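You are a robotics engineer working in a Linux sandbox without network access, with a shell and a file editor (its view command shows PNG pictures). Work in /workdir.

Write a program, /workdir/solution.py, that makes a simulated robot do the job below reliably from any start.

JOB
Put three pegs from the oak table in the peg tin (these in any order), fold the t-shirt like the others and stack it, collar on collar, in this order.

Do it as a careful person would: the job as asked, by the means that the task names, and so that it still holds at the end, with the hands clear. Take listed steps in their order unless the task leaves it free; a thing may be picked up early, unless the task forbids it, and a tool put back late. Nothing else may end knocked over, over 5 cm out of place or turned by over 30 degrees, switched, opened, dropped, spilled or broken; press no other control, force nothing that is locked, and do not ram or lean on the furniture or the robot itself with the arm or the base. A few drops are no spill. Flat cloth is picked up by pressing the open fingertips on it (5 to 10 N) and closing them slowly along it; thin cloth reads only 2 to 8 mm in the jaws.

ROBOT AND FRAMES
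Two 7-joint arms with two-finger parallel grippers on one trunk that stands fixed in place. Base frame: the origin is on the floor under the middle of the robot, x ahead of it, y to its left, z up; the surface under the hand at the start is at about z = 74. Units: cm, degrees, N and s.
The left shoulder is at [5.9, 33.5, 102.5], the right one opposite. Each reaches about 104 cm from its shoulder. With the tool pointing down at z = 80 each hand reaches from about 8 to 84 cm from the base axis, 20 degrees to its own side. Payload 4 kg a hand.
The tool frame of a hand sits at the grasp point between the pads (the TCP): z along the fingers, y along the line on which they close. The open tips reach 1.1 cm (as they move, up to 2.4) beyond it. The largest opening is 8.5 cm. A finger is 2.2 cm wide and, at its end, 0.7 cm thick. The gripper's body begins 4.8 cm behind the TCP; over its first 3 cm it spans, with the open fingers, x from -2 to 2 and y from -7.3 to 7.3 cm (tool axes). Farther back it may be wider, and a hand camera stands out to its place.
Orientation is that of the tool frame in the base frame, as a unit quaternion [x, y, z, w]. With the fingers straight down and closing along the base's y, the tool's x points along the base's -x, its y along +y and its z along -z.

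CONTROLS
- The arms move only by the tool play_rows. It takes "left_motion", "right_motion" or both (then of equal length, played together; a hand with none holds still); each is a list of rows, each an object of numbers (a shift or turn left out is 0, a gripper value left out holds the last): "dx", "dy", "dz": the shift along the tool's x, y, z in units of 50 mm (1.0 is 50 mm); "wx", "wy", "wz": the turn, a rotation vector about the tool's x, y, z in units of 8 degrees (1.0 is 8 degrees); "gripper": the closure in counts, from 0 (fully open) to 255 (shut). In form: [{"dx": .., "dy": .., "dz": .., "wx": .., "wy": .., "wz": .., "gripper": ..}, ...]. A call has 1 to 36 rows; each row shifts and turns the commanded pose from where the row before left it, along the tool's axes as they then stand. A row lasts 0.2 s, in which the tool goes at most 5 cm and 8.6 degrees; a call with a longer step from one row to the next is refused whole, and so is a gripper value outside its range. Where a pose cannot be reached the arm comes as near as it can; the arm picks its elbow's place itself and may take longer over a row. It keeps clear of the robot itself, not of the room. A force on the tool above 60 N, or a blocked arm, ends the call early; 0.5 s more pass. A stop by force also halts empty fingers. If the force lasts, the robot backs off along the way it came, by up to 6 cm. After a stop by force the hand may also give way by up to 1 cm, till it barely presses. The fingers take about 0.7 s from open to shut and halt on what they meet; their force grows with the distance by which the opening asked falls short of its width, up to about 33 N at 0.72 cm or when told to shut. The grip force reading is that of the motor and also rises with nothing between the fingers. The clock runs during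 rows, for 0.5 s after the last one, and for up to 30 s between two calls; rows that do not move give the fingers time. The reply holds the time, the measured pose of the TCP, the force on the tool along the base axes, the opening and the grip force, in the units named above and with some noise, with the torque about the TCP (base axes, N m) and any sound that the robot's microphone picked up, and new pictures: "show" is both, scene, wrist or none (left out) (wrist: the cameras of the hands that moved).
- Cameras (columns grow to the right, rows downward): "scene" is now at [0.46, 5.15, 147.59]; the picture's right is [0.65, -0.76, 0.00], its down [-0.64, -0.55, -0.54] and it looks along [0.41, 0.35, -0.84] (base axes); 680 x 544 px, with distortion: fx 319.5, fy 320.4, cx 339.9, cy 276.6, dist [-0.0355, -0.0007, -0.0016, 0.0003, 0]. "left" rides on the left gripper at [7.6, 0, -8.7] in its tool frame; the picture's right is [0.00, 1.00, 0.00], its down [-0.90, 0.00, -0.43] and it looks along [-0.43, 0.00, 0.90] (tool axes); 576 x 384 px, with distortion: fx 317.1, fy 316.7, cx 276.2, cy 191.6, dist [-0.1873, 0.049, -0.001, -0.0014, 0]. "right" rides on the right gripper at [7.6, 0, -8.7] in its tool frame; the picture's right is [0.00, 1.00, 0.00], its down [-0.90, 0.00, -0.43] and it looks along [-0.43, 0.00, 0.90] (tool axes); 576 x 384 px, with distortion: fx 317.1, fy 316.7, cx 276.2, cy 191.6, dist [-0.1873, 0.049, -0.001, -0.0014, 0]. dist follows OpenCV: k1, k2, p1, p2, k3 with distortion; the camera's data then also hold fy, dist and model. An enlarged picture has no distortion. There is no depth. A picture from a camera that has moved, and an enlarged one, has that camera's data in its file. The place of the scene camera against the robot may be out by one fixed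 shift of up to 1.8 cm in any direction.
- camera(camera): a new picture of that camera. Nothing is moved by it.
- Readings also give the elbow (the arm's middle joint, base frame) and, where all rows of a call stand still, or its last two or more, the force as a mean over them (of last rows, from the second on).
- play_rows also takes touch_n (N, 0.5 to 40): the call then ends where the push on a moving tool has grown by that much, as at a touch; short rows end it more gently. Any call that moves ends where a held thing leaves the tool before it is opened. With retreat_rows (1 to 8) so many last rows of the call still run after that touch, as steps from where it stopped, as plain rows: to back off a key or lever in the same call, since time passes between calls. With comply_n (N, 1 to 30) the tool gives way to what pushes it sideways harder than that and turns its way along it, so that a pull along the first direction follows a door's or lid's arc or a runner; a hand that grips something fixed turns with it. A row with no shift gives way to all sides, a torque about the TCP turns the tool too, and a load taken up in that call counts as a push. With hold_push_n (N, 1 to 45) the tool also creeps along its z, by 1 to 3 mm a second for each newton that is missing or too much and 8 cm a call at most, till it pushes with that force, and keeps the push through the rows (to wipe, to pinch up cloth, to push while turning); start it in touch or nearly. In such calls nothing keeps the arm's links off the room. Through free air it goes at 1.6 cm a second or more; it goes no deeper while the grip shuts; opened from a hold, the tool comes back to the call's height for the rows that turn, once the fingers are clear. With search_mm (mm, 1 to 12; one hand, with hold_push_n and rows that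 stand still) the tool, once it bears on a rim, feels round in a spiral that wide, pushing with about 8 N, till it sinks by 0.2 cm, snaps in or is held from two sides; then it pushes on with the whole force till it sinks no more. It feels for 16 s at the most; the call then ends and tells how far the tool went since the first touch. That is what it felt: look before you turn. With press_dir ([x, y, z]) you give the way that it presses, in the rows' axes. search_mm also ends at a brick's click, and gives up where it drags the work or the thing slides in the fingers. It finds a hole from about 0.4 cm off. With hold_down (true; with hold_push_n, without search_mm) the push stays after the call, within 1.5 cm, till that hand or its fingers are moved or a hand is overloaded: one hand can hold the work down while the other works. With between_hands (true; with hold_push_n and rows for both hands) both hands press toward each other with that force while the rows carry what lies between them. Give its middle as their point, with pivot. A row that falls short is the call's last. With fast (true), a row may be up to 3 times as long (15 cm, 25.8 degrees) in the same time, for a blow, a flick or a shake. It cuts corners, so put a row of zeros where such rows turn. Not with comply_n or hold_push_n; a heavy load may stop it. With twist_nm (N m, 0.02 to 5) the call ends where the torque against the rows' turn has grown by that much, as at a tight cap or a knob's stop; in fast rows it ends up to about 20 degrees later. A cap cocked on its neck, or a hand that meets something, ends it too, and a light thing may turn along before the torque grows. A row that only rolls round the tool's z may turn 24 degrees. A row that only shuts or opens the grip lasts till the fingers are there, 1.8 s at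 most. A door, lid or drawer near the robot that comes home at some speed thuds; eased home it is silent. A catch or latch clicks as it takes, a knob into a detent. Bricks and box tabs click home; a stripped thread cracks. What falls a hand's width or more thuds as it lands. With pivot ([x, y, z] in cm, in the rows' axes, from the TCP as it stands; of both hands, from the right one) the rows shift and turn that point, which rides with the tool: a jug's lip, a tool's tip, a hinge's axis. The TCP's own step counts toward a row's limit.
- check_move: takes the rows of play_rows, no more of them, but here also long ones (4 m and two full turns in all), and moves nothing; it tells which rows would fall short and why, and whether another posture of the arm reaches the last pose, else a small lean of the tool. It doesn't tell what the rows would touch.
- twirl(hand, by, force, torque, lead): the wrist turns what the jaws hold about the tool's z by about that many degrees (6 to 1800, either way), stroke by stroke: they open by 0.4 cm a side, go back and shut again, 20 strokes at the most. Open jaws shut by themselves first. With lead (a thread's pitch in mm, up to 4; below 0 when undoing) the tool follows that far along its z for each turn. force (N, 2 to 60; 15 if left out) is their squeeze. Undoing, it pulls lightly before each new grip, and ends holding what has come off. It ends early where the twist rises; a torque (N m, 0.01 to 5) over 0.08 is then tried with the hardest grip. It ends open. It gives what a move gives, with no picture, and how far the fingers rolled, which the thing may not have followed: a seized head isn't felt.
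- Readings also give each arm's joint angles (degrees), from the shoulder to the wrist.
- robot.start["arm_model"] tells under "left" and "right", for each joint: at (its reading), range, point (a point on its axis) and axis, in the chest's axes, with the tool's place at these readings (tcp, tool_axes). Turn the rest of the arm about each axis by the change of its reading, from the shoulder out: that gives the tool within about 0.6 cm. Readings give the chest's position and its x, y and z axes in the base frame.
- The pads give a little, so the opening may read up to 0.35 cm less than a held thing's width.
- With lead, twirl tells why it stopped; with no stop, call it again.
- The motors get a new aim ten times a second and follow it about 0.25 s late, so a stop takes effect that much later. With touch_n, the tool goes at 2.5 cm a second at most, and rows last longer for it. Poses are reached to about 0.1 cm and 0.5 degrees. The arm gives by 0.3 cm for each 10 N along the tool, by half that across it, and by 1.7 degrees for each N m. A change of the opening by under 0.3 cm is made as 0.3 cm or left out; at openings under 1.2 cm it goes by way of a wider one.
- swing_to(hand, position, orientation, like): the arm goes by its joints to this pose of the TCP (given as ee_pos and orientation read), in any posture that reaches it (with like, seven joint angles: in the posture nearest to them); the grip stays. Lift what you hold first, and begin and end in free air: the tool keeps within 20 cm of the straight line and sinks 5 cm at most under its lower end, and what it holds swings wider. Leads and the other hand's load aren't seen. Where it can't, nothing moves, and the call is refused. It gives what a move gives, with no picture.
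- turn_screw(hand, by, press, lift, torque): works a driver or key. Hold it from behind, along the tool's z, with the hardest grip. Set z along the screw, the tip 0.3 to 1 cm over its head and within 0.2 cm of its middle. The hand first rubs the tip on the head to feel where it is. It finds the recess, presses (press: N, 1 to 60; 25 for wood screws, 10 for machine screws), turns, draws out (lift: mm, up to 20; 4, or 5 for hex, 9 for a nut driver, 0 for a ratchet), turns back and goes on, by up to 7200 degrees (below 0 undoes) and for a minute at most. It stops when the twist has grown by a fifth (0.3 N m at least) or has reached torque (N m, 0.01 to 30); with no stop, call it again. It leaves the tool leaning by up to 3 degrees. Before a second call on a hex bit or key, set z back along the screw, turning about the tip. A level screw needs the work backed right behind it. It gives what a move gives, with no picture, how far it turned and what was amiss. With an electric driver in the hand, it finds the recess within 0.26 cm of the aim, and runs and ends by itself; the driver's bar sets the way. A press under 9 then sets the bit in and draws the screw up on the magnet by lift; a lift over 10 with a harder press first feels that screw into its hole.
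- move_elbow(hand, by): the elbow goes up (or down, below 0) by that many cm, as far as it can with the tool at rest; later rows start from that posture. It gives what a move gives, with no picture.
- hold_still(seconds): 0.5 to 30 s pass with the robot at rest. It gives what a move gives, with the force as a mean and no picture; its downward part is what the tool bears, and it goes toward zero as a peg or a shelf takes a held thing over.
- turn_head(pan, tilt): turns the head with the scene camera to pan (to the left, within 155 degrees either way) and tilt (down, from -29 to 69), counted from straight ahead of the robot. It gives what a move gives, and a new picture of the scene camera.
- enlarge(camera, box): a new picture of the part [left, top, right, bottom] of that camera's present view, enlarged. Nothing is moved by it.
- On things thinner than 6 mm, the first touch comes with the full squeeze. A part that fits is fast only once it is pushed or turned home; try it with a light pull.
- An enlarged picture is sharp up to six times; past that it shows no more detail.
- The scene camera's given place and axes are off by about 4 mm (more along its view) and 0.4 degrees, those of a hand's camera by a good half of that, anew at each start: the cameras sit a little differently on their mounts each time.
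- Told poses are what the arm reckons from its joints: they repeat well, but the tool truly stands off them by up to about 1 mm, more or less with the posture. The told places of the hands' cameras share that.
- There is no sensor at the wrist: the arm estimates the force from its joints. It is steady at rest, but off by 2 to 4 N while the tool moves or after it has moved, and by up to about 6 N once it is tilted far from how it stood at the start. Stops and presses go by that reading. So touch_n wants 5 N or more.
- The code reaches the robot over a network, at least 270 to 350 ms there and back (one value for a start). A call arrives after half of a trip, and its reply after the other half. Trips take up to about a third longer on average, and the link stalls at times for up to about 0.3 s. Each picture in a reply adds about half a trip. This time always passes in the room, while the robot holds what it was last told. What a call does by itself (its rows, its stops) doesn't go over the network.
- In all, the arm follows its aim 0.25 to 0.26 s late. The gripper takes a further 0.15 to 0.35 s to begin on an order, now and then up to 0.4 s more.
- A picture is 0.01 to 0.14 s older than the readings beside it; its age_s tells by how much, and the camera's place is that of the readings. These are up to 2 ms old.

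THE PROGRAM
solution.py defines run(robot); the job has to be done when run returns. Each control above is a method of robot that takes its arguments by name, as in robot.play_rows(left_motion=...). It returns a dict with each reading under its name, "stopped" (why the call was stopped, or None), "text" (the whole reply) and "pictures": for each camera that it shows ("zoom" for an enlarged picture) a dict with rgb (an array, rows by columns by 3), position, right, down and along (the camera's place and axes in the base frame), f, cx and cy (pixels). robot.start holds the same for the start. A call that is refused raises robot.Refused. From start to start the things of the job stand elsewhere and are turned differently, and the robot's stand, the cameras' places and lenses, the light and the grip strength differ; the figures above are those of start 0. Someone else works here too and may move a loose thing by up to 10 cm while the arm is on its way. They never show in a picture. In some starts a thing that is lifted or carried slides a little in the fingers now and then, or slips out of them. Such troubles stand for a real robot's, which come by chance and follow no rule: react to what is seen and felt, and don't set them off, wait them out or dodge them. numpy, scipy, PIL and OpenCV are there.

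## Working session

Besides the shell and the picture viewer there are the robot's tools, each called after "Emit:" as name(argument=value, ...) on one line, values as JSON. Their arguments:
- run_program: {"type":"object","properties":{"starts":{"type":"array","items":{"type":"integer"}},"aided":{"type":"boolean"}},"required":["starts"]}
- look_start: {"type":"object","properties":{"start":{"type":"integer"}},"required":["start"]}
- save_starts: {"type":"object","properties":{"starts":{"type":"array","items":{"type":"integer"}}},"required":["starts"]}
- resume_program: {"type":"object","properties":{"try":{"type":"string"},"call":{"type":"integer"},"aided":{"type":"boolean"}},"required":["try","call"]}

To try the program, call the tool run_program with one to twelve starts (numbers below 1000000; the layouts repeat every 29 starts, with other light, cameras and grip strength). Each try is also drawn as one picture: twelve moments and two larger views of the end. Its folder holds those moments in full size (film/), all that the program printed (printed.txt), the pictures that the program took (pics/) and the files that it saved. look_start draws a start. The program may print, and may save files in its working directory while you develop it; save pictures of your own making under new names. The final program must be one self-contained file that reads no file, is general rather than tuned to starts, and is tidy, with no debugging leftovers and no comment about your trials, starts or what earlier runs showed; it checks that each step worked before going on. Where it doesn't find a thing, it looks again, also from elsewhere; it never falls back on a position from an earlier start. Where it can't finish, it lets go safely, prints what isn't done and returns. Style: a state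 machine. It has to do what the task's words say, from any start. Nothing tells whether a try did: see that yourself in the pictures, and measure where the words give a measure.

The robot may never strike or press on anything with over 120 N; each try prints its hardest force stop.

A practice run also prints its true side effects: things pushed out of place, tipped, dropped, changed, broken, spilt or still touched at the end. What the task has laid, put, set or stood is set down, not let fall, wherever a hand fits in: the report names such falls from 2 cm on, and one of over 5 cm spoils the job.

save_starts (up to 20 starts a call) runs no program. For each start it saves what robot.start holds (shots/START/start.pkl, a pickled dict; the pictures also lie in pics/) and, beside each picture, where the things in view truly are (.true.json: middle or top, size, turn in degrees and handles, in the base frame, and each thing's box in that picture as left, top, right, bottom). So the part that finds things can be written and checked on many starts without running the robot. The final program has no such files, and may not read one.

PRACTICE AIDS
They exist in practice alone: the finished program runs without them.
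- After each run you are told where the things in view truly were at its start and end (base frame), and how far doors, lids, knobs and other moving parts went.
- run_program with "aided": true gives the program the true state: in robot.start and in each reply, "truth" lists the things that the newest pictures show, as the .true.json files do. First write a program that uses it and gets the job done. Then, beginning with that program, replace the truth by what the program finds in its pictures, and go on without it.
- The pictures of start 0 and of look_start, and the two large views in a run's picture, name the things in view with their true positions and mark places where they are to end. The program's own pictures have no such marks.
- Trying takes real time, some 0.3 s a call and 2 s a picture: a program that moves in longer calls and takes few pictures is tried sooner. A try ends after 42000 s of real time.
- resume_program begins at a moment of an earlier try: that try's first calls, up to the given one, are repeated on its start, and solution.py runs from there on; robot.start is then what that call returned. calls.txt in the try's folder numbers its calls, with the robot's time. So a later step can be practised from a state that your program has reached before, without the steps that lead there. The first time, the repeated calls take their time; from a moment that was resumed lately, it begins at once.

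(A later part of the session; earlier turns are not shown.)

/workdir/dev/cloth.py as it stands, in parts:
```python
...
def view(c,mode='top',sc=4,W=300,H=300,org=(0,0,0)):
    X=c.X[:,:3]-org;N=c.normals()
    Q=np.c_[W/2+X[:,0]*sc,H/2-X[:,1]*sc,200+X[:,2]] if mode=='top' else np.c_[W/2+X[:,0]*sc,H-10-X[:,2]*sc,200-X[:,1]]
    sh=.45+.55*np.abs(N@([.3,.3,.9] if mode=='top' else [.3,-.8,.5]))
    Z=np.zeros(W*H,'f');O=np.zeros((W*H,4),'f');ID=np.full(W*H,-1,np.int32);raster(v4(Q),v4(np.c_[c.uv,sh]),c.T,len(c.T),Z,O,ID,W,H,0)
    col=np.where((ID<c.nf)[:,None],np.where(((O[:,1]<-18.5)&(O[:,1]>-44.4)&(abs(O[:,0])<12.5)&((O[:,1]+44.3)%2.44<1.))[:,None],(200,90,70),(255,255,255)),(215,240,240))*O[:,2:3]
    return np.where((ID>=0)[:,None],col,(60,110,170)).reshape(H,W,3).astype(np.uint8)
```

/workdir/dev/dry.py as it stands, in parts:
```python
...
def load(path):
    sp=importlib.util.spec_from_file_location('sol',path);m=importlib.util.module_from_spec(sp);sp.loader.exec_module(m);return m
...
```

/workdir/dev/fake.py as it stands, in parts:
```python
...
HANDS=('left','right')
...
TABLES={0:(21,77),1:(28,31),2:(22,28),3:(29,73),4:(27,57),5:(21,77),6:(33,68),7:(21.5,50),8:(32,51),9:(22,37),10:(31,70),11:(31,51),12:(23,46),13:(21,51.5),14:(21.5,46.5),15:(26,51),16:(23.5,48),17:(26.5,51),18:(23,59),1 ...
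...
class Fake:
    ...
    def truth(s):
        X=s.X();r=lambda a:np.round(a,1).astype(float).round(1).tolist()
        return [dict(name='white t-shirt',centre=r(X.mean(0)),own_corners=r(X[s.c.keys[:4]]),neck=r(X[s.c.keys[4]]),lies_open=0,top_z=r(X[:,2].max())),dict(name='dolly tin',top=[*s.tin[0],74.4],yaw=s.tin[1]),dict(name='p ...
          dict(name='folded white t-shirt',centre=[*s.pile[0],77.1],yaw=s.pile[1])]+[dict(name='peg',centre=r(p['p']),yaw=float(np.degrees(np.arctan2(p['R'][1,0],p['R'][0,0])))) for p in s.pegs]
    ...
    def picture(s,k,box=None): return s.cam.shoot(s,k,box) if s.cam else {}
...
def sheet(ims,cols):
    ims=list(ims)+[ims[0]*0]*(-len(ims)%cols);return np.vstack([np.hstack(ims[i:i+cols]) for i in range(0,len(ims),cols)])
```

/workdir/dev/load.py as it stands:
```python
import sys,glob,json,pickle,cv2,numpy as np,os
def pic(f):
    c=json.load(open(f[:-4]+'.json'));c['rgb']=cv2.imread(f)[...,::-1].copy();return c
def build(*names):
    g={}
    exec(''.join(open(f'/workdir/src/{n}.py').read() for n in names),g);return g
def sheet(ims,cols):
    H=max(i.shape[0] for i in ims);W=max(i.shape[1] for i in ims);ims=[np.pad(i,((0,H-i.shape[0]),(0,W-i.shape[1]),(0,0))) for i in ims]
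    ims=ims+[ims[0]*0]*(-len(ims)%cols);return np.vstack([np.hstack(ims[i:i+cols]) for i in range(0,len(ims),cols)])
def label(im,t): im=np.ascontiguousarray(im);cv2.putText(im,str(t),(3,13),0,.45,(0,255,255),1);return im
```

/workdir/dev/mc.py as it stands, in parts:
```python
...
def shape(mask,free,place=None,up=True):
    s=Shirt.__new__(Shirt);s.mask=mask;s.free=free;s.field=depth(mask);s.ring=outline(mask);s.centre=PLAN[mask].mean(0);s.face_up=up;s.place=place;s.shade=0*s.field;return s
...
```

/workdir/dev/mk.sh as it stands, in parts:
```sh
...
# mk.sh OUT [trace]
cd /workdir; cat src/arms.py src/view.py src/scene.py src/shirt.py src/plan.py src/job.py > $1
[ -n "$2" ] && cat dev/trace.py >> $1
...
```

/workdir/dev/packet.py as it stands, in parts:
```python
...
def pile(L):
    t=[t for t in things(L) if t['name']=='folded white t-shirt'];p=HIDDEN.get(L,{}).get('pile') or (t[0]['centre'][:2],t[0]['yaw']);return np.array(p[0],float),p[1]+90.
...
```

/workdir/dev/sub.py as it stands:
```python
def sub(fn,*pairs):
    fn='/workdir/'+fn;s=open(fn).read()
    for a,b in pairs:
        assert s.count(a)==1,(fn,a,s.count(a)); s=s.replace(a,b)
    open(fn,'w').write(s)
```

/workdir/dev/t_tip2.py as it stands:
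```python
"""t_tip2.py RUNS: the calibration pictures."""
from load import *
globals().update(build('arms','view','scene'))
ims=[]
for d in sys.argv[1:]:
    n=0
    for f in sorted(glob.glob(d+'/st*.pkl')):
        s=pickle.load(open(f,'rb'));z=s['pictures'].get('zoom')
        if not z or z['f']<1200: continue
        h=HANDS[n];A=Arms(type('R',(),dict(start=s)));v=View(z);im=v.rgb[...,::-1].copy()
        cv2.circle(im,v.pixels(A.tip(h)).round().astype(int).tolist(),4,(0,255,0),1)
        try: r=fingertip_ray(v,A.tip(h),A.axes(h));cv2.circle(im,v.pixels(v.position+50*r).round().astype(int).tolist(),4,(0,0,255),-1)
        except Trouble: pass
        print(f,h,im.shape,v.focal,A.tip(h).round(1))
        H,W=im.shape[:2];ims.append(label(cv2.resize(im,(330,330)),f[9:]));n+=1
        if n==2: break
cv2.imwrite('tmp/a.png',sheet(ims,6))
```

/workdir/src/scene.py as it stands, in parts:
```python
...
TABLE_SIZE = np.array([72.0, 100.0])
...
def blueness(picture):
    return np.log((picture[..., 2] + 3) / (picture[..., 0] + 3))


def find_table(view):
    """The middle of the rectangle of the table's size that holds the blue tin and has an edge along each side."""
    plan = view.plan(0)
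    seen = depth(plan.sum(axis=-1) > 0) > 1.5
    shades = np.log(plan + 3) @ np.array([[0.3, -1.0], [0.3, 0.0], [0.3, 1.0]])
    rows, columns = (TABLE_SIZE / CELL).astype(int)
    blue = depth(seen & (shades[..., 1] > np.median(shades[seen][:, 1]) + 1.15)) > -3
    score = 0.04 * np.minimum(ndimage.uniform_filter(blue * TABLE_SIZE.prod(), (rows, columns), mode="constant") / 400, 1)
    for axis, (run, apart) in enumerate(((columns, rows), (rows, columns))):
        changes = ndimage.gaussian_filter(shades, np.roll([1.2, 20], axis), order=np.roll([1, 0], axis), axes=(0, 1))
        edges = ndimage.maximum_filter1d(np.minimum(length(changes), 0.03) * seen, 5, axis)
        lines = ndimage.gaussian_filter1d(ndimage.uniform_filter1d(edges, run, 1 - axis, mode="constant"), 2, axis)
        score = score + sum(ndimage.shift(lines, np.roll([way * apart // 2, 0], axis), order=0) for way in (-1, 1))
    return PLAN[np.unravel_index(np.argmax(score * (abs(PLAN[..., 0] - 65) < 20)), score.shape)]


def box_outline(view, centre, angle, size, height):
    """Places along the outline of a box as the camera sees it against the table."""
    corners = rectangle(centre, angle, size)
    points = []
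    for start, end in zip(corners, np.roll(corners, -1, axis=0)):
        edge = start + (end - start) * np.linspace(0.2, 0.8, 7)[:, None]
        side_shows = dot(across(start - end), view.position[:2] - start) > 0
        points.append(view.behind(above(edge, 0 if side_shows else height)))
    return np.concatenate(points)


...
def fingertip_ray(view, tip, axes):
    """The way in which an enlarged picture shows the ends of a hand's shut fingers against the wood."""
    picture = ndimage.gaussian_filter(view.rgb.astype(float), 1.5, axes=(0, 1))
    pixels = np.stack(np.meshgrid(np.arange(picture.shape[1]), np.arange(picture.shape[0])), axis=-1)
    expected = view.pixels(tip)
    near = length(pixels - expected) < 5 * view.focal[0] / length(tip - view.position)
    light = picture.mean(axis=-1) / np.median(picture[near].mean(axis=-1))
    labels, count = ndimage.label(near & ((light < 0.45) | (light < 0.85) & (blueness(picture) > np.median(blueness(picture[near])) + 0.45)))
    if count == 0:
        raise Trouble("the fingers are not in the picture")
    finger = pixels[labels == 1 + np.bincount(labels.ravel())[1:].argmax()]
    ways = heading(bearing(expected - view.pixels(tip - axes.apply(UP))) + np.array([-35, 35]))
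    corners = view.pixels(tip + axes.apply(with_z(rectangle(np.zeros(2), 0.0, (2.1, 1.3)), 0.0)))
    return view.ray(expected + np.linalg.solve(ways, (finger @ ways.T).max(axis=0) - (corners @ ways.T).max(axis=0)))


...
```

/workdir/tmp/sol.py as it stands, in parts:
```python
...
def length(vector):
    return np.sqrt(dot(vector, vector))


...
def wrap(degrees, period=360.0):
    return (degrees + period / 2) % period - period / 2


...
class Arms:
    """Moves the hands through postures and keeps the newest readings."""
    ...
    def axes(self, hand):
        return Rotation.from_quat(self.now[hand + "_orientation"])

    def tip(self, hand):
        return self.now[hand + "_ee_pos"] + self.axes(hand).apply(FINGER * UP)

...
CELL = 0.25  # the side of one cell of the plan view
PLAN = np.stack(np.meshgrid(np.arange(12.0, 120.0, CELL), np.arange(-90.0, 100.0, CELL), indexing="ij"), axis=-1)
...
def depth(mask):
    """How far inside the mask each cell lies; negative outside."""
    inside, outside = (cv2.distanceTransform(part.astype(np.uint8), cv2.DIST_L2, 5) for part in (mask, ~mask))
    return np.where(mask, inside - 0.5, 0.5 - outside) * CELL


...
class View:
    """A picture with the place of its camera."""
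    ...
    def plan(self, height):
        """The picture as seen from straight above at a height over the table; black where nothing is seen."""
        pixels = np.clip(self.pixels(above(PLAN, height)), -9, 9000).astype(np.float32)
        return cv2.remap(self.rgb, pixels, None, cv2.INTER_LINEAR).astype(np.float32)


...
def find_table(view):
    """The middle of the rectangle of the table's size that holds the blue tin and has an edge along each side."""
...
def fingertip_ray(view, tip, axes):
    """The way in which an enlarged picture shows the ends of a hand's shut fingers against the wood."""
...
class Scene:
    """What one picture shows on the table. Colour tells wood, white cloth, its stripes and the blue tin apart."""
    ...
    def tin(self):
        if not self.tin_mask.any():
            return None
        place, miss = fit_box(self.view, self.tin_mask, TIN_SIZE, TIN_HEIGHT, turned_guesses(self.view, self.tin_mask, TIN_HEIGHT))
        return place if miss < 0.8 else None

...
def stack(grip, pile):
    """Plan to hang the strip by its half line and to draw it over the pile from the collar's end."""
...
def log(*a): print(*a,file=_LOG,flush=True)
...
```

```bash
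cd /workdir; export OMP_NUM_THREADS=1 OPENBLAS_NUM_THREADS=1; cat > dev/t_cal.py <<'E'
"""t_cal.py RUNS: the pegs and the tin after calibration, against the truth."""
from load import *
import re
globals().update(build('arms','view','scene'))
def one(d):
    S=[pickle.load(open(f,'rb')) for f in sorted(glob.glob(d+'/st*.pkl'))];s=S[-1];cor=s['job']['correction']
    L=open(d+'/log.txt').read();pegs=eval(re.findall(r'visible_pegs -> (\[.*\])',L)[-1])
    T={}
    for x in S[::-1]:
        for t in x.get('truth',[]):
            if t['name']=='peg': T[tuple(t['centre'][:2])]=t
    err=[min((np.array(p[0])-c for p in pegs),key=length).round(1).tolist() for c in T]
    rank=[int(np.argmin([length(np.array(p[0])-c) for p in pegs])) for c in T]
    print(d[9:],cor.round(1),err,sorted(rank),len(pegs),[l[:60] for l in L.split('\n') if l.startswith('!!')])
for d in sys.argv[1:]: one(d)
E
python dev/t_cal.py runs/014_* runs/015_*; python dev/t_tip2.py runs/015_start110 runs/015_start74 runs/015_start81 >/dev/null
```

```text
start41 [ 1.5  0.3 -1.7] [[-0.1, -0.1], [0.1, -0.5], [0.7, 0.0]] [0, 1, 2] 3 []
start48 [-0.4 -0.4 -2.5] [[0.3, -0.5], [0.7, -0.9], [0.5, -0.4]] [0, 1, 2] 3 []
start58 [ 1.5  0.6 -1.7] [[0.1, 0.2], [0.4, -0.9], [1.0, -0.4]] [0, 1, 2] 3 []
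start59 [ 0.1 -1.1 -1.9] [[0.8, -0.2], [0.2, -0.5], [1.2, -0.1]] [0, 1, 2] 3 []
start60 [ 1.3  0.7 -2.2] [[0.4, -0.8], [0.3, -0.1], [0.7, 0.3]] [0, 1, 2] 3 []
start62 [ 0.7  0.3 -2.1] [[1.1, -0.4], [-0.2, -0.2], [0.0, 0.1]] [0, 1, 2] 3 []
start63 [ 0.   0.4 -2.1] [[1.0, 0.2], [0.9, -0.2], [0.4, 0.2]] [0, 1, 2] 3 []
start64 [ 0.   0.7 -2.4] [[0.6, -0.5], [0.8, 0.0], [0.0, 0.3]] [0, 1, 2] 3 []
start67 [ 0.2 -0.1 -1.6] [[0.3, 0.3], [-0.3, 0.9], [0.7, 0.5]] [0, 1, 2] 3 []
start68 [ 1.4 -0.3 -1.9] [[0.5, 0.1], [0.5, 0.5], [0.2, -0.1]] [0, 1, 2] 3 []
start69 [ 1.2 -0.9 -1.5] [[0.3, 0.5], [0.9, 0.6], [0.8, 0.6]] [0, 1, 2] 3 []
start71 [ 1.4  0.7 -1.5] [[0.4, 0.0], [0.8, 0.6], [0.7, 0.4]] [0, 1, 2] 3 []
start110 [-1.2 -1.6  1.5] [[-0.1, 0.9], [-0.2, -1.3], [-0.7, -0.5]] [0, 1, 2] 3 []
start116 [ 1.2 -0.4 -1. ] [[-0.1, 0.2], [0.4, -0.5], [0.6, -0.4]] [0, 1, 2] 3 []
start74 [ 0.1  0.6 -1.9] [[1.0, 0.5], [0.5, -0.4], [0.5, 0.1]] [0, 1, 2] 3 []
start75 [ 1.4  0.1 -2.3] [[1.5, -0.5], [1.4, -0.1], [1.7, 0.2]] [0, 1, 2] 3 []
start76 [ 1.  -0.3 -2.1] [[0.4, -0.3], [0.7, -0.1], [1.2, 0.4]] [0, 1, 2] 4 []
start78 [ 1.2  0.2 -1.3] [[0.1, 0.5], [0.1, 0.1], [0.5, 0.7]] [0, 1, 2] 3 []
start80 [ 0.4 -0.2 -2. ] [[0.8, 0.2], [0.6, 0.5], [0.1, 0.1]] [0, 1, 2] 3 []
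start81 [ 0.7  0.7 -1.2] [[0.9, 0.7], [0.0, 0.7], [0.9, 0.5]] [0, 1, 2] 6 []
start82 [-0.8 -0.6 -2.2] [[0.3, 0.5], [0.1, 0.5], [0.5, 1.0]] [0, 1, 2] 3 []
start84 [ 0.5  0.5 -1.3] [[-0.1, 0.7], [0.0, 0.2], [0.5, 0.5]] [0, 1, 2] 3 []
start85 [ 0.3 -0.5 -1.1] [[-0.1, -0.2], [0.8, 0.5], [0.5, 0.2]] [0, 1, 2] 3 []
start86 [ 0.   0.5 -2.2] [[0.5, 0.2], [1.1, 0.0], [1.1, -0.2]] [0, 1, 2] 3 []
```

```bash
cd /workdir; export OMP_NUM_THREADS=1 OPENBLAS_NUM_THREADS=1; cat > dev/t_cal2.py <<'E'
"""t_cal2.py RUNS: calibrate again from the pictures; the tin, the pile and the table's edges against the truth."""
from load import *
from fake import TABLES
from packet import pile as true_pile
globals().update(build('arms','view','scene'))
def one(d):
    S=[pickle.load(open(f,'rb')) for f in sorted(glob.glob(d+'/st*.pkl'))];S=[s for s in S if s['job']['table'] is not None or 1]
    Z=[i for i,s in enumerate(S) if s['pictures'].get('zoom',{}).get('f',0)>1200][:2];rays=[];tips=[]
    for i,h in zip(Z,HANDS):
        A=Arms(type('R',(),dict(start=S[i])));v=View(S[i]['pictures']['zoom']);rays.append(fingertip_ray(v,A.tip(h),A.axes(h)));tips.append(A.tip(h));eye=v.position
    sideways=np.concatenate([np.eye(3)-np.outer(r,r) for r in rays]+[0.05*np.eye(3)]);misses=np.concatenate([sideways[3*i:][:3]@(t-eye) for i,t in enumerate(tips)]+[np.zeros(3)])
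    cor=np.linalg.lstsq(sideways,misses,rcond=None)[0];res=length(sideways@cor-misses)
    s=S[Z[1]+1];L=int(d.split('start')[1])%29;head=[x for x in S if 'scene' in x['pictures']][-1]['pictures']['scene']
    table=find_table(View(head,cor));sc=Scene(View(s['pictures']['zoom'],cor),table);tin=sc.tin();pile=sc.pile()
    T=[t for x in S[:Z[1]+2] for t in x.get('truth',[])];tt=[t for t in T if t['name']=='dolly tin'];tp=sorted([t for t in T if t['name']=='folded white t-shirt'],key=lambda t:-t['centre'][2])
    e=[*(tin.centre-tt[-1]['top'][:2] if tin and tt else (np.nan,)*2),*(pile.centre-tp[0]['centre'][:2] if pile and tp else (np.nan,)*2),wrap(pile.angle-tp[0]['yaw']-90) if pile and tp else np.nan,*(table-TABLES[L]-[36,-50])]
    return d[9:],cor,res,np.array(e),(tp[0]['centre'][:2],tp[0]['yaw']) if tp else None
if __name__=='__main__':
    from multiprocessing import Pool
    R=Pool(2).map(one,sys.argv[1:]);np.set_printoptions(precision=1,suppress=True,linewidth=200)
    for r in R: print(r[0],r[1],'%.2f'%r[2],r[3],r[4] if os.environ.get('V') else '')
    E=np.array([r[3] for r in R]);np.set_printoptions(precision=2);print(np.nanmean(E,0),np.nanstd(E,0))
E
V=1 python dev/t_cal2.py runs/012_* runs/013_start{29,32,36,41,43,48} runs/014_* runs/015_*
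```

```text
start12 [ 0.1  0.6 -1.6] 0.10 [ 0.6  0.7  0.5  0.5  5.6 -1.2  0.8] ([63.8, -31.0], -64.0)
start14 [ 1.7  0.9 -1.4] 0.22 [ 0.2  0.4  0.3  0.2  2.6 -0.2  0.2] ([59.2, -23.0], -76.0)
start15 [ 1.2  0.1 -1.3] 0.21 [0.3 0.1 0.6 0.1 0.4 0.2 0.2] ([67.5, -18.4], -100.0)
start21 [ 1.3 -0.4 -1.5] 0.39 [ 0.4  1.  -0.   0.6  4.9 -0.2 -1. ] ([55.9, -34.0], -65.0)
start25 [ 0.6 -1.1 -2.1] 0.16 [ 0.6  0.7  0.8  0.7  3.  -0.5 -1.8] ([63.4, -38.1], -108.0)
start8 [-0.2  0.3 -1.5] 0.08 [-0.   0.6  0.3  0.3  3.3 -0.5  0.8] ([64.0, -33.1], -92.0)
start29 [ 0.6 -1.  -1.4] 0.26 [ 0.4  0.1  0.7  0.1 -0.1  0.2 -0.2] ([53.3, 4.1], -91.0)
start32 [ 0.   0.6 -2. ] 0.23 [ 0.5  0.4  1.1  0.6  1.9 -2.  -1. ] ([68.9, -10.1], -81.0)
start36 [ 0.3 -0.  -1.4] 0.31 [0.7 0.1 0.2 0.2 3.  0.2 1.2] ([52.2, -21.3], -88.0)
start41 [-0.4 -0.7  1.2] 0.41 [ -0.1  -1.7   0.8  -2.4   0.8  -1.  -29. ] ([63.8, -31.0], -64.0)
start43 [ 0.6  0.1 -2. ] 0.19 [0.5 0.  0.6 0.1 4.  0.  0.5] ([59.2, -23.0], -76.0)
start48 [-4.1 -2.2  2.2] 2.19 [ nan  nan  nan  nan  nan  3.2 -0.8] ([56.5, -36.7], -98.0)
start41 [ 1.5  0.3 -1.7] 0.12 [ 0.4  0.3  0.6 -0.   3.5 -1.2  0.2] ([63.8, -31.0], -64.0)
start48 [-0.4 -0.4 -2.5] 0.24 [ 0.6  0.3  1.2  0.2  2.1  0.8 -1.2] ([56.5, -36.7], -98.0)
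start58 [ 1.5  0.6 -1.7] 0.19 [ 0.5  0.2  0.7  0.2 -0.9  0.8 -0.2] ([53.3, 4.1], -91.0)
start59 [ 0.1 -1.1 -1.9] 0.18 [ 0.7  0.5  1.1  0.3  3.4 -1.   1.2] ([64.4, -52.7], -87.0)
start60 [ 1.3  0.7 -2.2] 0.16 [ 0.5  0.7  0.3  0.4  5.8 -0.5 -1. ] ([60.8, -52.9], -78.0)
start62 [ 0.7  0.3 -2.1] 0.12 [ 0.7  0.7  0.4  0.8  8.3 -0.5 -0.5] ([64.6, -24.5], -76.0)
start63 [ 0.   0.4 -2.1] 0.18 [ 0.3  0.1  0.3 -0.   6.9  0.8  0.2] ([66.1, 1.9], -109.0)
start64 [ 0.   0.7 -2.4] 0.14 [ 0.4  0.   0.7  0.5  2.  -1.  -1.5] ([61.3, -13.3], -61.0)
start67 [ 0.2 -0.1 -1.6] 0.24 [-0.1  0.2  0.4  0.2  3.6 -0.2  0. ] ([58.7, -46.0], -94.0)
start68 [ 1.4 -0.3 -1.9] 0.28 [ 0.7  0.7  0.2  0.8 10.   0.8 -3.8] ([75.0, -15.5], -72.0)
start69 [ 1.2 -0.9 -1.5] 0.11 [ 0.2  0.4 -0.4  0.9  2.   0.8  0.5] ([65.1, -29.3], -99.0)
start71 [ 1.4  0.7 -1.5] 0.22 [0.2 0.5 0.2 0.4 2.7 0.2 0.5] ([56.8, -31.2], -87.0)
start110 [-1.2 -1.6  1.5] 0.51 [-0.8 -1.4 -0.7 -2.2  1.6 -0.2  0.2] ([72.2, -13.3], -90.0)
start116 [ 1.2 -0.4 -1. ] 0.22 [ 0.5  0.1  0.7  0.   1.   0.2 -0.5] ([53.3, 4.1], -91.0)
start74 [ 0.1  0.6 -1.9] 0.12 [ 0.5  0.4 -0.8  0.7 -1.5 -2.  -1. ] ([56.0, -33.1], -102.0)
start75 [ 1.4  0.1 -2.3] 0.16 [ 0.8  0.1  1.2 -0.   0.6  0.8  0.8] ([58.9, -25.1], -102.0)
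start76 [ 1.  -0.3 -2.1] 0.21 [ 0.6 -0.4  0.2 -0.7 -2.1 -2.  -0.8] ([47.7, 35.6], 115.0)
start78 [ 1.2  0.2 -1.3] 0.16 [ 0.5  0.4  0.8  0.3  2.  -0.8 -1.8] ([55.8, -29.1], -95.0)
start80 [ 0.4 -0.2 -2. ] 0.11 [ 0.2  0.1  0.6  0.5  0.6 -2.5  0. ] ([63.8, -27.1], -93.0)
start81 [ 0.7  0.7 -1.2] 0.10 [0.1 0.2 0.4 0.5 1.7 0.5 0.2] ([72.2, -13.3], -90.0)
start82 [-0.8 -0.6 -2.2] 0.44 [ 0.1  0.4 -0.2  0.5  4.4 -0.8  1. ] ([48.6, -36.8], -79.0)
start84 [ 0.5  0.5 -1.3] 0.30 [0.6 0.3 0.9 0.5 1.3 0.5 0. ] ([54.9, -4.3], -96.0)
start85 [ 0.3 -0.5 -1.1] 0.06 [0.5 0.2 0.5 0.3 5.7 0.5 1.5] ([65.1, -14.5], -66.0)
start86 [ 0.   0.5 -2.2] 0.11 [ 0.3  0.9 -0.7  0.7  1.5 -1.5 -0.2] ([67.0, -19.1], -81.0)
[ 0.37  0.24  0.42  0.19  2.73 -0.26 -1.  ] [0.3  0.52 0.5  0.69 2.57 1.07 4.84]
```

View /workdir/tmp/a.png

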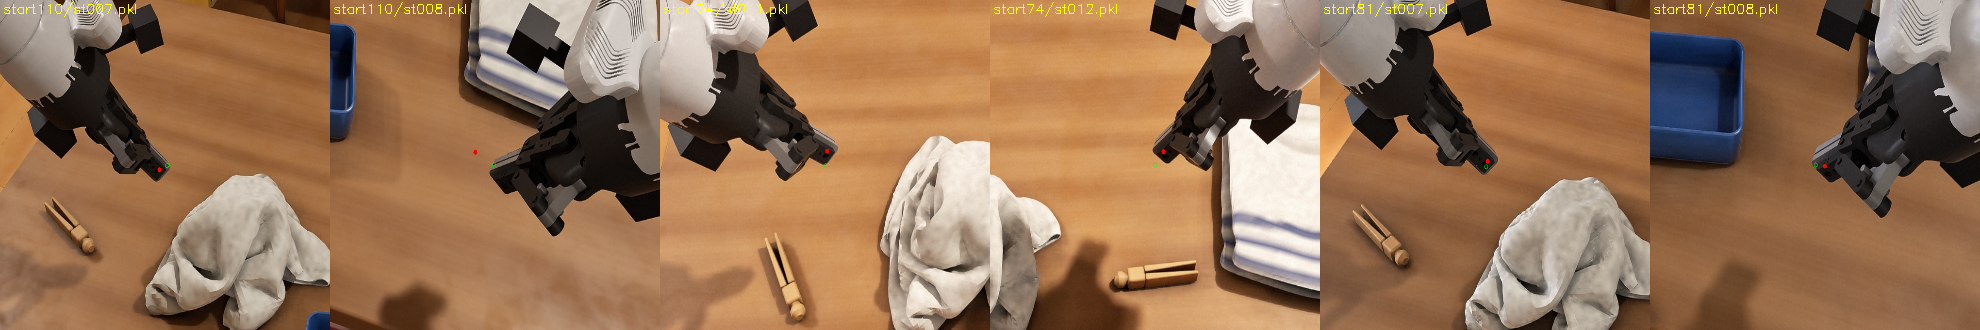

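```bash
cd /workdir; export OMP_NUM_THREADS=1 OPENBLAS_NUM_THREADS=1
python - <<'E'
import sys;sys.path.insert(0,'dev')
from sub import sub
sub('src/scene.py',
("""    picture = ndimage.gaussian_filter(view.rgb.astype(float), 1.5, axes=(0, 1))
    pixels = np.stack(np.meshgrid(np.arange(picture.shape[1]), np.arange(picture.shape[0])), axis=-1)
""","""    brown = ndimage.gaussian_filter(view.rgb @ [1.0, 0.0, -1.0], 1.5)
    pixels = np.stack(np.meshgrid(np.arange(brown.shape[1]), np.arange(brown.shape[0])), axis=-1)
"""),
("""    light = picture.mean(axis=-1) / np.median(picture[near].mean(axis=-1))
    labels, count = ndimage.label(near & ((light < 0.45) | (light < 0.85) & (blueness(picture) > np.median(blueness(picture[near])) + 0.45)))
""","""    labels, count = ndimage.label(ndimage.binary_opening(near & (brown < 0.33 * np.median(brown[near])), iterations=3))
"""))
E
python dev/t_cal2.py runs/012_* runs/013_start{29,32,36,41,43,48} runs/014_* runs/015_*
```

```text
start12 [-0.   0.6 -1.6] 0.10 [ 0.4  0.6  0.3  0.5  5.6 -1.2  0.8] 
start14 [ 1.6  0.9 -1.4] 0.23 [ 0.   0.4  0.2  0.1  3.7 -0.2  0.2] 
start15 [ 1.2  0.1 -1.4] 0.21 [0.3 0.1 0.5 0.2 1.  0.2 0.2] 
start21 [ 1.  -0.6 -1.2] 0.29 [ 0.2  0.8  0.   0.4  4.6 -0.2 -1. ] 
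start25 [ 0.6 -1.1 -2. ] 0.17 [ 0.5  0.7  0.8  0.6  2.1 -0.5 -1.8] 
start8 [-0.2  0.3 -1.4] 0.08 [-0.   0.6  0.3  0.3  2.8 -0.5  0.8] 
start29 [ 0.7 -1.  -1.4] 0.28 [ 0.4  0.1  0.6  0.1  0.   0.2 -0.2] 
start32 [ 0.   0.6 -2. ] 0.26 [ 0.5  0.4  1.1  0.6  1.5 -2.  -1. ] 
start36 [ 0.3 -0.1 -1.5] 0.30 [0.7 0.1 0.6 0.1 2.5 0.2 1.2] 
start41 [ 1.4  0.4 -1.7] 0.15 [ 0.3  0.5  0.4  0.1  3.1 -1.5  0.5] 
start43 [ 0.6  0.  -2. ] 0.21 [0.5 0.1 0.5 0.1 7.9 0.  0.5] 
start48 [-0.5 -0.3 -2.4] 0.26 [ nan  nan  nan  nan  nan  0.8 -1.2] 
start41 [ 1.5  0.3 -1.7] 0.12 [ 0.4  0.3  0.6  0.   3.8 -1.2  0.2] 
start48 [-0.4 -0.4 -2.5] 0.24 [ 0.7  0.3  1.2  0.2  2.2  0.8 -1.2] 
start58 [ 1.3  0.6 -1.5] 0.12 [ 0.3  0.2  0.5  0.2  1.2  0.5 -0.2] 
start59 [-0.1 -1.1 -1.8] 0.22 [ 0.6  0.4  0.7  0.1  4.9 -1.   1.2] 
start60 [ 1.3  0.7 -2.2] 0.14 [ 0.5  0.7  0.3  0.4  5.3 -0.5 -1. ] 
start62 [ 0.6  0.2 -2.1] 0.12 [ 0.6  0.7  0.7  0.8  3.5 -0.5 -0.5] 
start63 [ 0.   0.4 -2.1] 0.16 [ 0.3  0.2  0.4 -0.1  7.9  1.   0.2] 
start64 [ 0.   0.7 -2.4] 0.13 [ 0.4  0.   0.7  0.5  2.2 -1.  -1.5] 
start67 [ 0.3 -0.1 -1.7] 0.22 [-0.1  0.2  0.4  0.3  3.6 -0.2  0. ] 
start68 [ 0.7 -0.5 -1.4] 0.16 [ 0.3  0.5  0.8  0.8  1.7  0.5 -2.8] 
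start69 [ 0.9 -1.  -1.2] 0.12 [0.1 0.2 0.9 0.4 0.9 0.5 0.8] 
start71 [ 1.4  0.7 -1.5] 0.21 [0.2 0.5 0.2 0.4 2.7 0.2 0.5] 
start110 [ 2.   0.5 -1.5] 0.23 [0.1 0.  nan nan nan 0.2 0. ] 
start116 [ 1.1 -0.4 -0.9] 0.22 [ 0.4  0.1  0.6  0.   1.1  0.2 -0.2] 
start74 [ 0.2  0.6 -2. ] 0.12 [ 0.6  0.4  1.1  0.3 -2.5 -2.  -1. ] 
start75 [ 1.3  0.1 -2.1] 0.25 [ 0.6  0.   1.1 -0.1  1.8  0.8  0.8] 
start76 [ 0.8 -0.2 -2. ] 0.24 [ 0.5 -0.4  0.1 -0.6 -1.3 -2.2 -0.5] 
start78 [ 1.2  0.2 -1.3] 0.18 [ 0.5  0.3  0.7  0.3  1.7 -0.8 -1.8] 
start80 [ 0.4 -0.2 -2. ] 0.10 [ 0.1  0.2 -0.7  0.6  0.9 -2.5  0. ] 
start81 [ 0.7  0.7 -1.2] 0.08 [0.1 0.1 0.4 0.5 1.8 0.5 0.2] 
start82 [-0.8 -0.6 -2.2] 0.43 [ 0.1  0.4 -0.1  0.6  3.3 -0.8  1. ] 
start84 [ 0.4  0.5 -1.2] 0.32 [0.6 0.3 1.  0.5 1.6 0.5 0. ] 
start85 [ 0.3 -0.5 -1.1] 0.08 [0.6 0.3 0.7 0.4 4.2 0.5 1.5] 
start86 [-0.2  0.4 -2. ] 0.10 [ 0.3  0.7  0.1  0.6  9.  -1.5 -0.2] 
[ 0.36  0.31  0.51  0.3   2.83 -0.35 -0.15] [0.21 0.25 0.38 0.28 2.39 0.93 0.95]
```

```bash
cd /workdir; export OMP_NUM_THREADS=1 OPENBLAS_NUM_THREADS=1; cp src/scene.py tmp/scene_keep.py
R="runs/013_start29 runs/013_start32 runs/013_start36 runs/013_start43 $(ls -d runs/014_*)"
python dev/t_cal2.py $R | tail -1
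for v in "(2.2, 1.4)), 0.0" "(2.1, 0.8)), 0.0" "(1.6, 1.3)), 0.0" "(2.1, 1.3)), 0.3"; do sed "s/(2.1, 1.3)), 0.0/$v/" tmp/scene_keep.py > src/scene.py; echo "$v"; python dev/t_cal2.py $R | tail -1; done; cp tmp/scene_keep.py src/scene.py
```

```text
[ 0.39  0.31  0.62  0.31  3.24 -0.16 -0.23] [0.21 0.2  0.27 0.26 2.22 0.8  1.04]
(2.2, 1.4)), 0.0
[ 0.41  0.37  0.6   0.38  3.47 -0.25 -0.44] [0.23 0.25 0.29 0.28 2.8  0.82 1.09]
(2.1, 0.8)), 0.0
[ 0.51  0.19  0.74  0.18  2.9   0.06 -0.06] [0.21 0.19 0.33 0.21 1.83 0.82 1.09]
(1.6, 1.3)), 0.0
[ 0.22  0.1   0.37  0.08  2.83 -0.14 -0.06] [0.17 0.13 0.32 0.17 1.84 0.83 1.1 ]
(2.1, 1.3)), 0.3
[ 0.44  0.52  0.4   0.5   3.76 -0.38 -0.59] [0.26 0.31 0.46 0.33 2.74 0.85 1.42]
```

```bash
cd /workdir; export OMP_NUM_THREADS=1 OPENBLAS_NUM_THREADS=1
R="runs/013_start29 runs/013_start32 runs/013_start36 runs/013_start43 $(ls -d runs/014_*)"
for v in "(1.3, 1.3)), 0.0" "(1.4, 1.6)), 0.0" "(1.7, 1.6)), -0.2"; do sed "s/(2.1, 1.3)), 0.0/$v/" tmp/scene_keep.py > src/scene.py; echo "$v"; python dev/t_cal2.py $R | tail -1; done; sed "s/(2.1, 1.3)), 0.0/(1.4, 1.4)), 0.0/" tmp/scene_keep.py > src/scene.py
cat > dev/t_table2.py <<'E'
"""t_table2.py RUNS: how clearly the table's place wins, also with the camera out by some centimetres."""
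from load import *
from fake import TABLES
import inspect
src=''.join(open(f'/workdir/src/{n}.py').read() for n in('arms','view','scene')).replace("    return PLAN[np.unravel_index(np.argmax(score *","    SC[0]=score\n    return PLAN[np.unravel_index(np.argmax(score *");SC=[0];exec(src)
def one(d):
    L=int(d.split('start')[1])%29;true=np.array(TABLES[L])+[36,-50];out=[]
    S=[pickle.load(open(f,'rb')) for f in sorted(glob.glob(d+'/st*.pkl'))[:2]]
    for s,cor in ((S[0],[0,0,0]),(S[1],[.6,0,-1.7]),(S[1],[0,0,1.5])):
        t=find_table(View(s['pictures']['scene'],np.array(cor,float)));sc=SC[0]*(abs(PLAN[...,0]-65)<20);near=abs(PLAN-true).max(-1)<6;far=np.where(near,0,sc)
        out.append(f'{(t-true).round(1)} {sc[near].max()/far.max():.2f}');m=sc[near].max()/far.max()
        out[-1]+=f' {(PLAN[np.unravel_index(far.argmax(),far.shape)]-true).round()}' if m<1.2 else ''
    return d[9:],out
if __name__=='__main__':
    from multiprocessing import Pool
    for r in Pool(2).map(one,sys.argv[1:]): print(r[0],*r[1],sep=' | ')
E
python dev/t_table2.py runs/013_* runs/014_* runs/015_*
```

```text
(1.3, 1.3)), 0.0
[ 0.13 -0.01  0.38 -0.06  2.09 -0.11 -0.03] [0.16 0.12 0.25 0.12 1.2  0.83 1.1 ]
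(1.4, 1.6)), 0.0
[ 0.12  0.09  0.24  0.08  2.18 -0.25 -0.11] [0.17 0.13 0.32 0.16 1.44 0.77 1.1 ]
(1.7, 1.6)), -0.2
[ 0.16  0.06  0.41  0.03  2.42 -0.17 -0.06] [0.15 0.12 0.27 0.2  2.11 0.82 1.1 ]
start29 | [0.8 1.5] 1.16 [6. 2.] | [ 0.  -0.2] 1.18 [ 6. -0.] | [1.8 1.5] 1.02 [ 2. 17.]
start32 | [-0.5 -1.2] 1.11 [-11.  -1.] | [-1.2 -1.5] 1.14 [ 6. -2.] | [ 11.2 -29.2] 0.97 [ 11. -29.]
start36 | [1.2 2. ] 1.19 [  2. -33.] | [0.2 1. ] 1.16 [  0. -11.] | [  2.2 -33. ] 0.98 [  2. -33.]
start41 | [-1.2  0.5] 1.11 [-7.  0.] | [-2.2  0. ] 1.11 [-7.  0.] | [ -0.5 -28.2] 0.99 [ -0. -28.]
start43 | [1.  0.5] 1.09 [7. 0.] | [0.2 0.2] 1.09 [9. 0.] | [  8.2 -27. ] 0.99 [  8. -27.]
start48 | [ 2.8 -0.5] 1.07 [  3. -28.] | [ 2.5 -0.8] 1.12 [ 8. -1.] | [-3.5  1. ] 1.01 [7. 1.]
start41 | [-1.2  0.5] 1.11 [-7.  0.] | [-2.2  0. ] 1.11 [-7.  0.] | [ -0.5 -28.2] 0.99 [ -0. -28.]
start48 | [ 2.8 -0.5] 1.07 [  3. -28.] | [ 2.5 -0.8] 1.12 [ 8. -1.] | [-3.5  1. ] 1.01 [7. 1.]
start58 | [0.5 0. ] 1.14 [-6.  0.] | [-0.2 -1. ] 1.19 [-6. -1.] | [ 1.5 -1. ] 1.00 [ 2. 16.]
start59 | [0.5 2.5] 1.10 [9. 3.] | [-0.2  2.2] 1.09 [7. 2.] | [1.2 3. ] 1.01 [-11.   3.]
start60 | [ 0.2 -2.2] 1.07 [10. -2.] | [-0.8 -1.8] 1.07 [ 9. -2.] | [0.8 3.2] 1.02 [11.  3.]
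start62 | [1.2 0.5] 1.13 [-10.   0.] | [0. 0.] 1.13 [8. 0.] | [ -9.8 -31.8] 0.97 [-10. -32.]
start63 | [2.5 0.5] 1.01 [ 22. -55.] | [2.  0.2] 1.11 [8. 0.] | [ -3.8 -28.5] 0.98 [ -4. -28.]
start64 | [ 0.8 -1.5] 1.07 [-14. -43.] | [ 0.2 -1.8] 1.15 [ 6. -2.] | [-11.5 -31.2] 0.94 [-12. -31.]
start67 | [0.8 0. ] 1.10 [10.  0.] | [0.  0.2] 1.11 [17.  0.] | [1.5 1.5] 1.01 [23.  2.]
start68 | [ 1. -2.] 1.12 [15. -2.] | [ 0.  -3.2] 1.09 [-14.  -4.] | [ 2.2 -2. ] 1.02 [2. 6.]
start69 | [0.8 2.5] 1.13 [6. 2.] | [-0.2  1.2] 1.09 [-15.   1.] | [2.  2.5] 1.02 [  2. -23.]
start71 | [0.2 0.2] 1.12 [-6.  0.] | [-0.8 -0.5] 1.10 [-6. -0.] | [1.2 2. ] 1.07 [  1. -31.]
start110 | [0.  0.5] 1.14 [ -1. -37.] | [-1.2 -0.8] 1.11 [ -2. -28.] | [1. 2.] 1.06 [  1. -34.]
start116 | [0.5 0.8] 1.15 [ 0. -8.] | [-1.2 -0.8] 1.16 [-6. -1.] | [1.2 1. ] 1.05 [ 1. 17.]
start74 | [-0.2 -1.5] 1.13 [-6. -2.] | [-1.2 -1.8] 1.12 [-6. -2.] | [  2.  -30.8] 0.98 [  2. -31.]
start75 | [  1.2 -32.5] 1.00 [  1. -32.] | [0.5 0.8] 1.15 [  0. -28.] | [-10.  -30.8] 0.90 [-10. -31.]
start76 | [-1.  -0.5] 1.00 [-6. -0.] | [-2.  -0.5] 1.03 [-6. -0.] | [-5.8 -2.2] 1.00 [-6. -2.]
start78 | [-1.  -1.2] 1.11 [-6. -1.] | [-1.8 -2.5] 1.11 [-6. -2.] | [ 0.  -1.2] 1.02 [  0. -27.]
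start80 | [-1.   0.8] 1.09 [-1. 25.] | [-2.   0.2] 1.11 [ -2. -28.] | [0.  2.5] 1.00 [  7. -27.]
start81 | [ 1.2 -0.2] 1.15 [-7. -0.] | [ 0.  -0.5] 1.16 [ 0. 23.] | [2.5 2. ] 1.10 [ 2. 26.]
start82 | [1.8 2. ] 1.02 [ 20. -21.] | [1.2 1.5] 1.08 [18.  2.] | [15.2  3.8] 0.96 [15.  4.]
start84 | [1.5 0.2] 1.09 [6. 0.] | [ 0.2 -0.8] 1.10 [ 6. -1.] | [2.2 0.5] 1.04 [  2. -25.]
start85 | [1.2 2.5] 1.11 [-9.  2.] | [0.2 1.5] 1.10 [7. 2.] | [2.5 2.8] 1.11 [6. 3.]
start86 | [0.5 0. ] 1.11 [7. 0.] | [-0.5 -0.5] 1.13 [ 7. -1.] | [  8.8 -35.5] 0.99 [  9. -36.]
```

```bash
cd /workdir; export OMP_NUM_THREADS=1 OPENBLAS_NUM_THREADS=1; cat > /tmp/t.py <<'E'
import sys;sys.path.insert(0,'/workdir/dev')
from load import *
from fake import TABLES
globals().update(build('arms','view','scene'))
ims=[]
for d in 'runs/015_start75 runs/015_start76 runs/014_start63 runs/015_start82'.split():
    s=pickle.load(open(sorted(glob.glob(d+'/st*.pkl'))[0],'rb'));p=View(s['pictures']['scene']).plan(0);l=np.log(cv2.GaussianBlur(p,(0,0),2)+3)
    for im in (p[...,::-1].astype('u1'),*[cv2.applyColorMap(np.clip((c-np.median(c[100:300,300:500]))*k+128,0,255).astype('u1'),cv2.COLORMAP_TURBO) for c,k in((l[...,0]-l[...,1],600),(l[...,2]-l[...,1],300),(l[...,1],150))]):
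        ims.append(cv2.resize(im[::-1,::-1],None,fx=.55,fy=.55,interpolation=cv2.INTER_AREA))
cv2.imwrite('tmp/a.png',sheet(ims,4))
E
python /tmp/t.py
```

```text
(no output)
```

View /workdir/tmp/a.png

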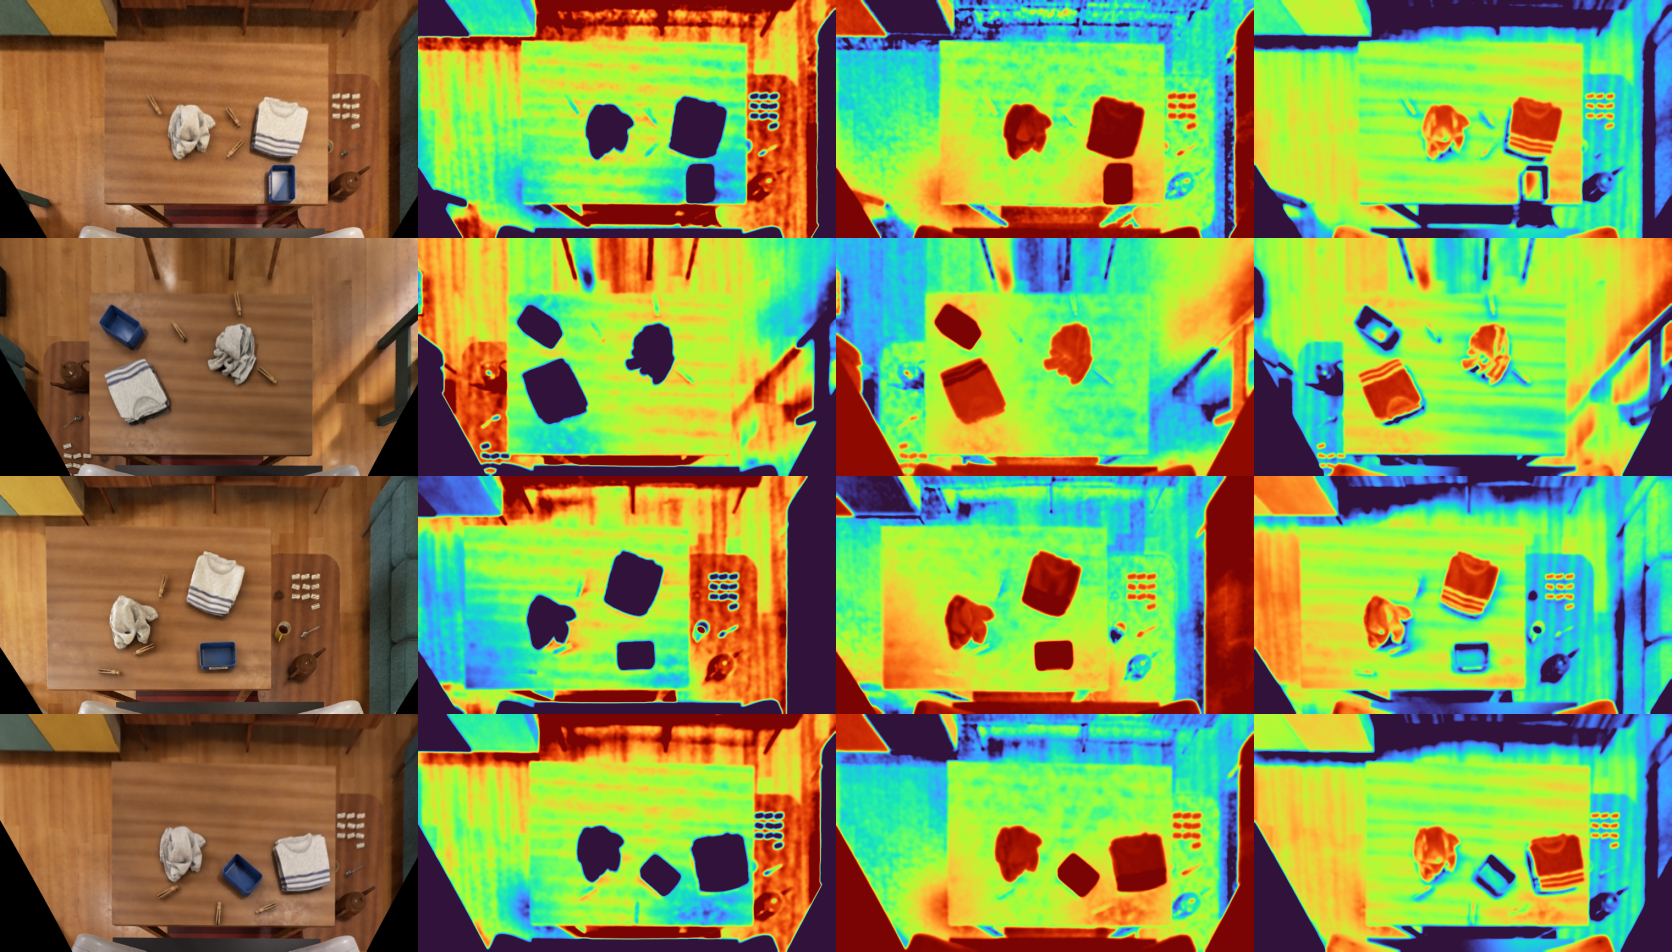

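```bash
cd /workdir; export OMP_NUM_THREADS=1 OPENBLAS_NUM_THREADS=1
python - <<'E'
s=open('src/scene.py').read()
a=s.index('def find_table');b=s.index('def box_outline')
s=s[:a]+'''def find_table(view):
    """The middle of the rectangle of the table's size that is paler than the room beyond each of its sides, as oak is."""
    plan = view.plan(0)
    seen, cells = depth(plan.sum(axis=-1) > 0) > 3, (TABLE_SIZE / CELL).astype(int)
    pale, score = np.log(plan + 3) @ [-2.0, 1.0, 1.0], 0
    for axis, way in product((0, 1), (-1, 1)):
        steps = ndimage.gaussian_filter(pale, np.roll([3, 12], axis), order=np.roll([1, 0], axis)) / 0.008
        lines = ndimage.uniform_filter1d(way * steps / (1 + abs(steps)) * seen, cells[1 - axis], 1 - axis, mode="constant")
        score = score + ndimage.shift(lines, np.roll([way * cells[axis] // 2, 0], axis), order=0)
    return PLAN[np.unravel_index(np.argmax(score * (abs(PLAN[..., 0] - 65) < 20)), score.shape)]


'''+s[b:]
open('src/scene.py','w').write(s)
E
sed -i 's/if m<1.2 else/if m<1.3 else/' dev/t_table2.py; python dev/t_table2.py runs/012_* runs/013_* runs/014_* runs/015_*
```

```text
start12 | [0.8 1.5] 1.19 [ 1. 12.] | [  0. -25.] 0.99 [  0. -25.] | [1.5 0.5] 1.07 [12.  0.]
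start14 | [ 0.2 -0.2] 1.29 [ 0. 11.] | [-0.5  1.5] 1.06 [ -0. -21.] | [ 1.2 -0.8] 1.12 [  1. -28.]
start15 | [1. 1.] 1.21 [ 1. 19.] | [0. 1.] 1.11 [-0. 22.] | [2.  0.5] 1.11 [ 2. 21.]
start21 | [1. 0.] 1.14 [  0. -22.] | [0.2 1.5] 1.01 [0. 9.] | [ 1.5 -0.8] 1.03 [  1. -24.]
start25 | [1.  0.5] 1.09 [ 1. 14.] | [0.8 1. ] 1.13 [ 1. 13.] | [2.2 2.8] 1.01 [ 2. 15.]
start8 | [1.2 1.2] 1.42 | [0.2 1. ] 1.05 [  0. -22.] | [2.8 2.8] 1.24 [ 3. 11.]
start29 | [1.2 1.5] 1.38 | [ 1.5 -0.5] 1.30 [ 1. 19.] | [2.2 1.5] 1.30 [6. 2.]
start32 | [-0.2 -1.2] 1.33 | [-0.5 -1.5] 1.28 [-6. -2.] | [3.  1.8] 1.31
start36 | [1.5 2. ] 1.31 | [1.2 2.2] 1.30 [ 1. 19.] | [2.8 1.5] 1.10 [13.  2.]
start41 | [-0.5  0.5] 1.08 [10.  0.] | [-1.  10.2] 0.99 [-1. 10.] | [ 18.5 -23.8] 0.96 [ 18. -24.]
start43 | [1.5 0.2] 1.16 [  2. -26.] | [0.8 1. ] 1.30 [  1. -24.] | [ 12.8 -27. ] 0.88 [ 13. -27.]
start48 | [ 3.5 -0.8] 1.13 [  4. -24.] | [ 2.8 -0.2] 1.29 [  3. -26.] | [24.8  1.5] 0.78 [25.  2.]
start41 | [-0.5  0.5] 1.11 [10.  0.] | [-1.  10.2] 0.99 [-1. 10.] | [ 19.2 -23.8] 0.97 [ 19. -24.]
start48 | [ 3.5 -0.8] 1.13 [  4. -24.] | [ 2.8 -0.2] 1.29 [  3. -26.] | [24.8  1.5] 0.77 [25.  2.]
start58 | [0.8 0. ] 1.28 [22. -0.] | [ 0.5 -0.8] 1.31 | [ 4.  -0.2] 1.02 [22.  0.]
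start59 | [1.  2.5] 1.16 [1. 6.] | [0.2 3. ] 1.34 | [2.8 4. ] 1.02 [  3. -20.]
start60 | [0.5 4. ] 1.29 [  0. -10.] | [-0.2 -1.2] 1.24 [-0. 17.] | [1.5 3.2] 1.03 [22.  0.]
start62 | [1.5 0.8] 1.28 [2. 8.] | [0.8 0.5] 1.32 | [2.8 3. ] 1.12 [ 3. 10.]
start63 | [3.2 0.2] 1.19 [ 21. -65.] | [2.5 0.8] 1.55 | [ 6.  -0.5] 0.98 [ 6. -0.]
start64 | [ 1.5 -1.5] 1.40 | [ 0.5 -1. ] 1.36 | [ 4.2 -3. ] 1.14 [  5. -29.]
start67 | [1.  1.2] 1.24 [ 1. 17.] | [0.5 0.2] 1.32 | [2.2 2.2] 1.19 [22. -2.]
start68 | [ 1.5 -1.5] 1.31 | [ 0.2 -2. ] 1.16 [-12.  -2.] | [ 2.8 -2. ] 1.20 [-12.  -2.]
start69 | [1. 3.] 1.34 | [1.  2.8] 1.03 [ 12. -20.] | [2.5 2.2] 1.21 [  2. -24.]
start71 | [1.  0.2] 1.27 [1. 9.] | [1.  0.5] 1.31 | [1.8 2.8] 1.20 [ 2. 10.]
start110 | [0.5 0.5] 1.57 | [ 1.  -0.2] 1.21 [-16.  -0.] | [1.5 0.5] 1.59
start116 | [1.  0.8] 1.49 | [ 1.  -0.8] 1.40 | [1.5 1. ] 1.38
start74 | [ 0.  -1.5] 1.30 | [ 0. -1.] 1.04 [0. 9.] | [12.  -2.8] 0.96 [12. -3.]
start75 | [1.8 0.5] 1.14 [ 2. 10.] | [1.2 1.2] 1.28 [15.  1.] | [ 4.8 -0.8] 1.06 [12. -1.]
start76 | [-1.  -0.8] 1.32 | [-1.5 -1. ] 1.42 | [-0.2 -2.8] 1.12 [-4. 26.]
start78 | [-0.5 -1.2] 1.36 | [-0.5 -1. ] 1.07 [-0.  6.] | [ 0.8 -1.5] 1.13 [22. -1.]
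start80 | [-0.5  0.8] 1.36 | [-1.5  0.8] 1.28 [10.  1.] | [0.8 3.2] 1.34
start81 | [ 1.8 -0.2] 1.63 | [ 0.8 -0.5] 1.36 | [3.  2.2] 1.37
start82 | [2.2 1.5] 1.04 [22.  2.] | [2.2 2.2] 1.08 [18.  2.] | [22.2  3.8] 0.77 [22.  4.]
start84 | [2.  0.5] 1.36 | [ 2. -1.] 1.18 [ 6. -1.] | [3.  0.5] 1.23 [7. 0.]
start85 | [1.8 2.5] 1.42 | [2.2 4.5] 1.18 [-5. 15.] | [3. 3.] 1.42
start86 | [0.8 0. ] 1.45 | [0.2 0. ] 1.26 [12. -0.] | [ 2.2 -0.2] 1.06 [2. 6.]
```

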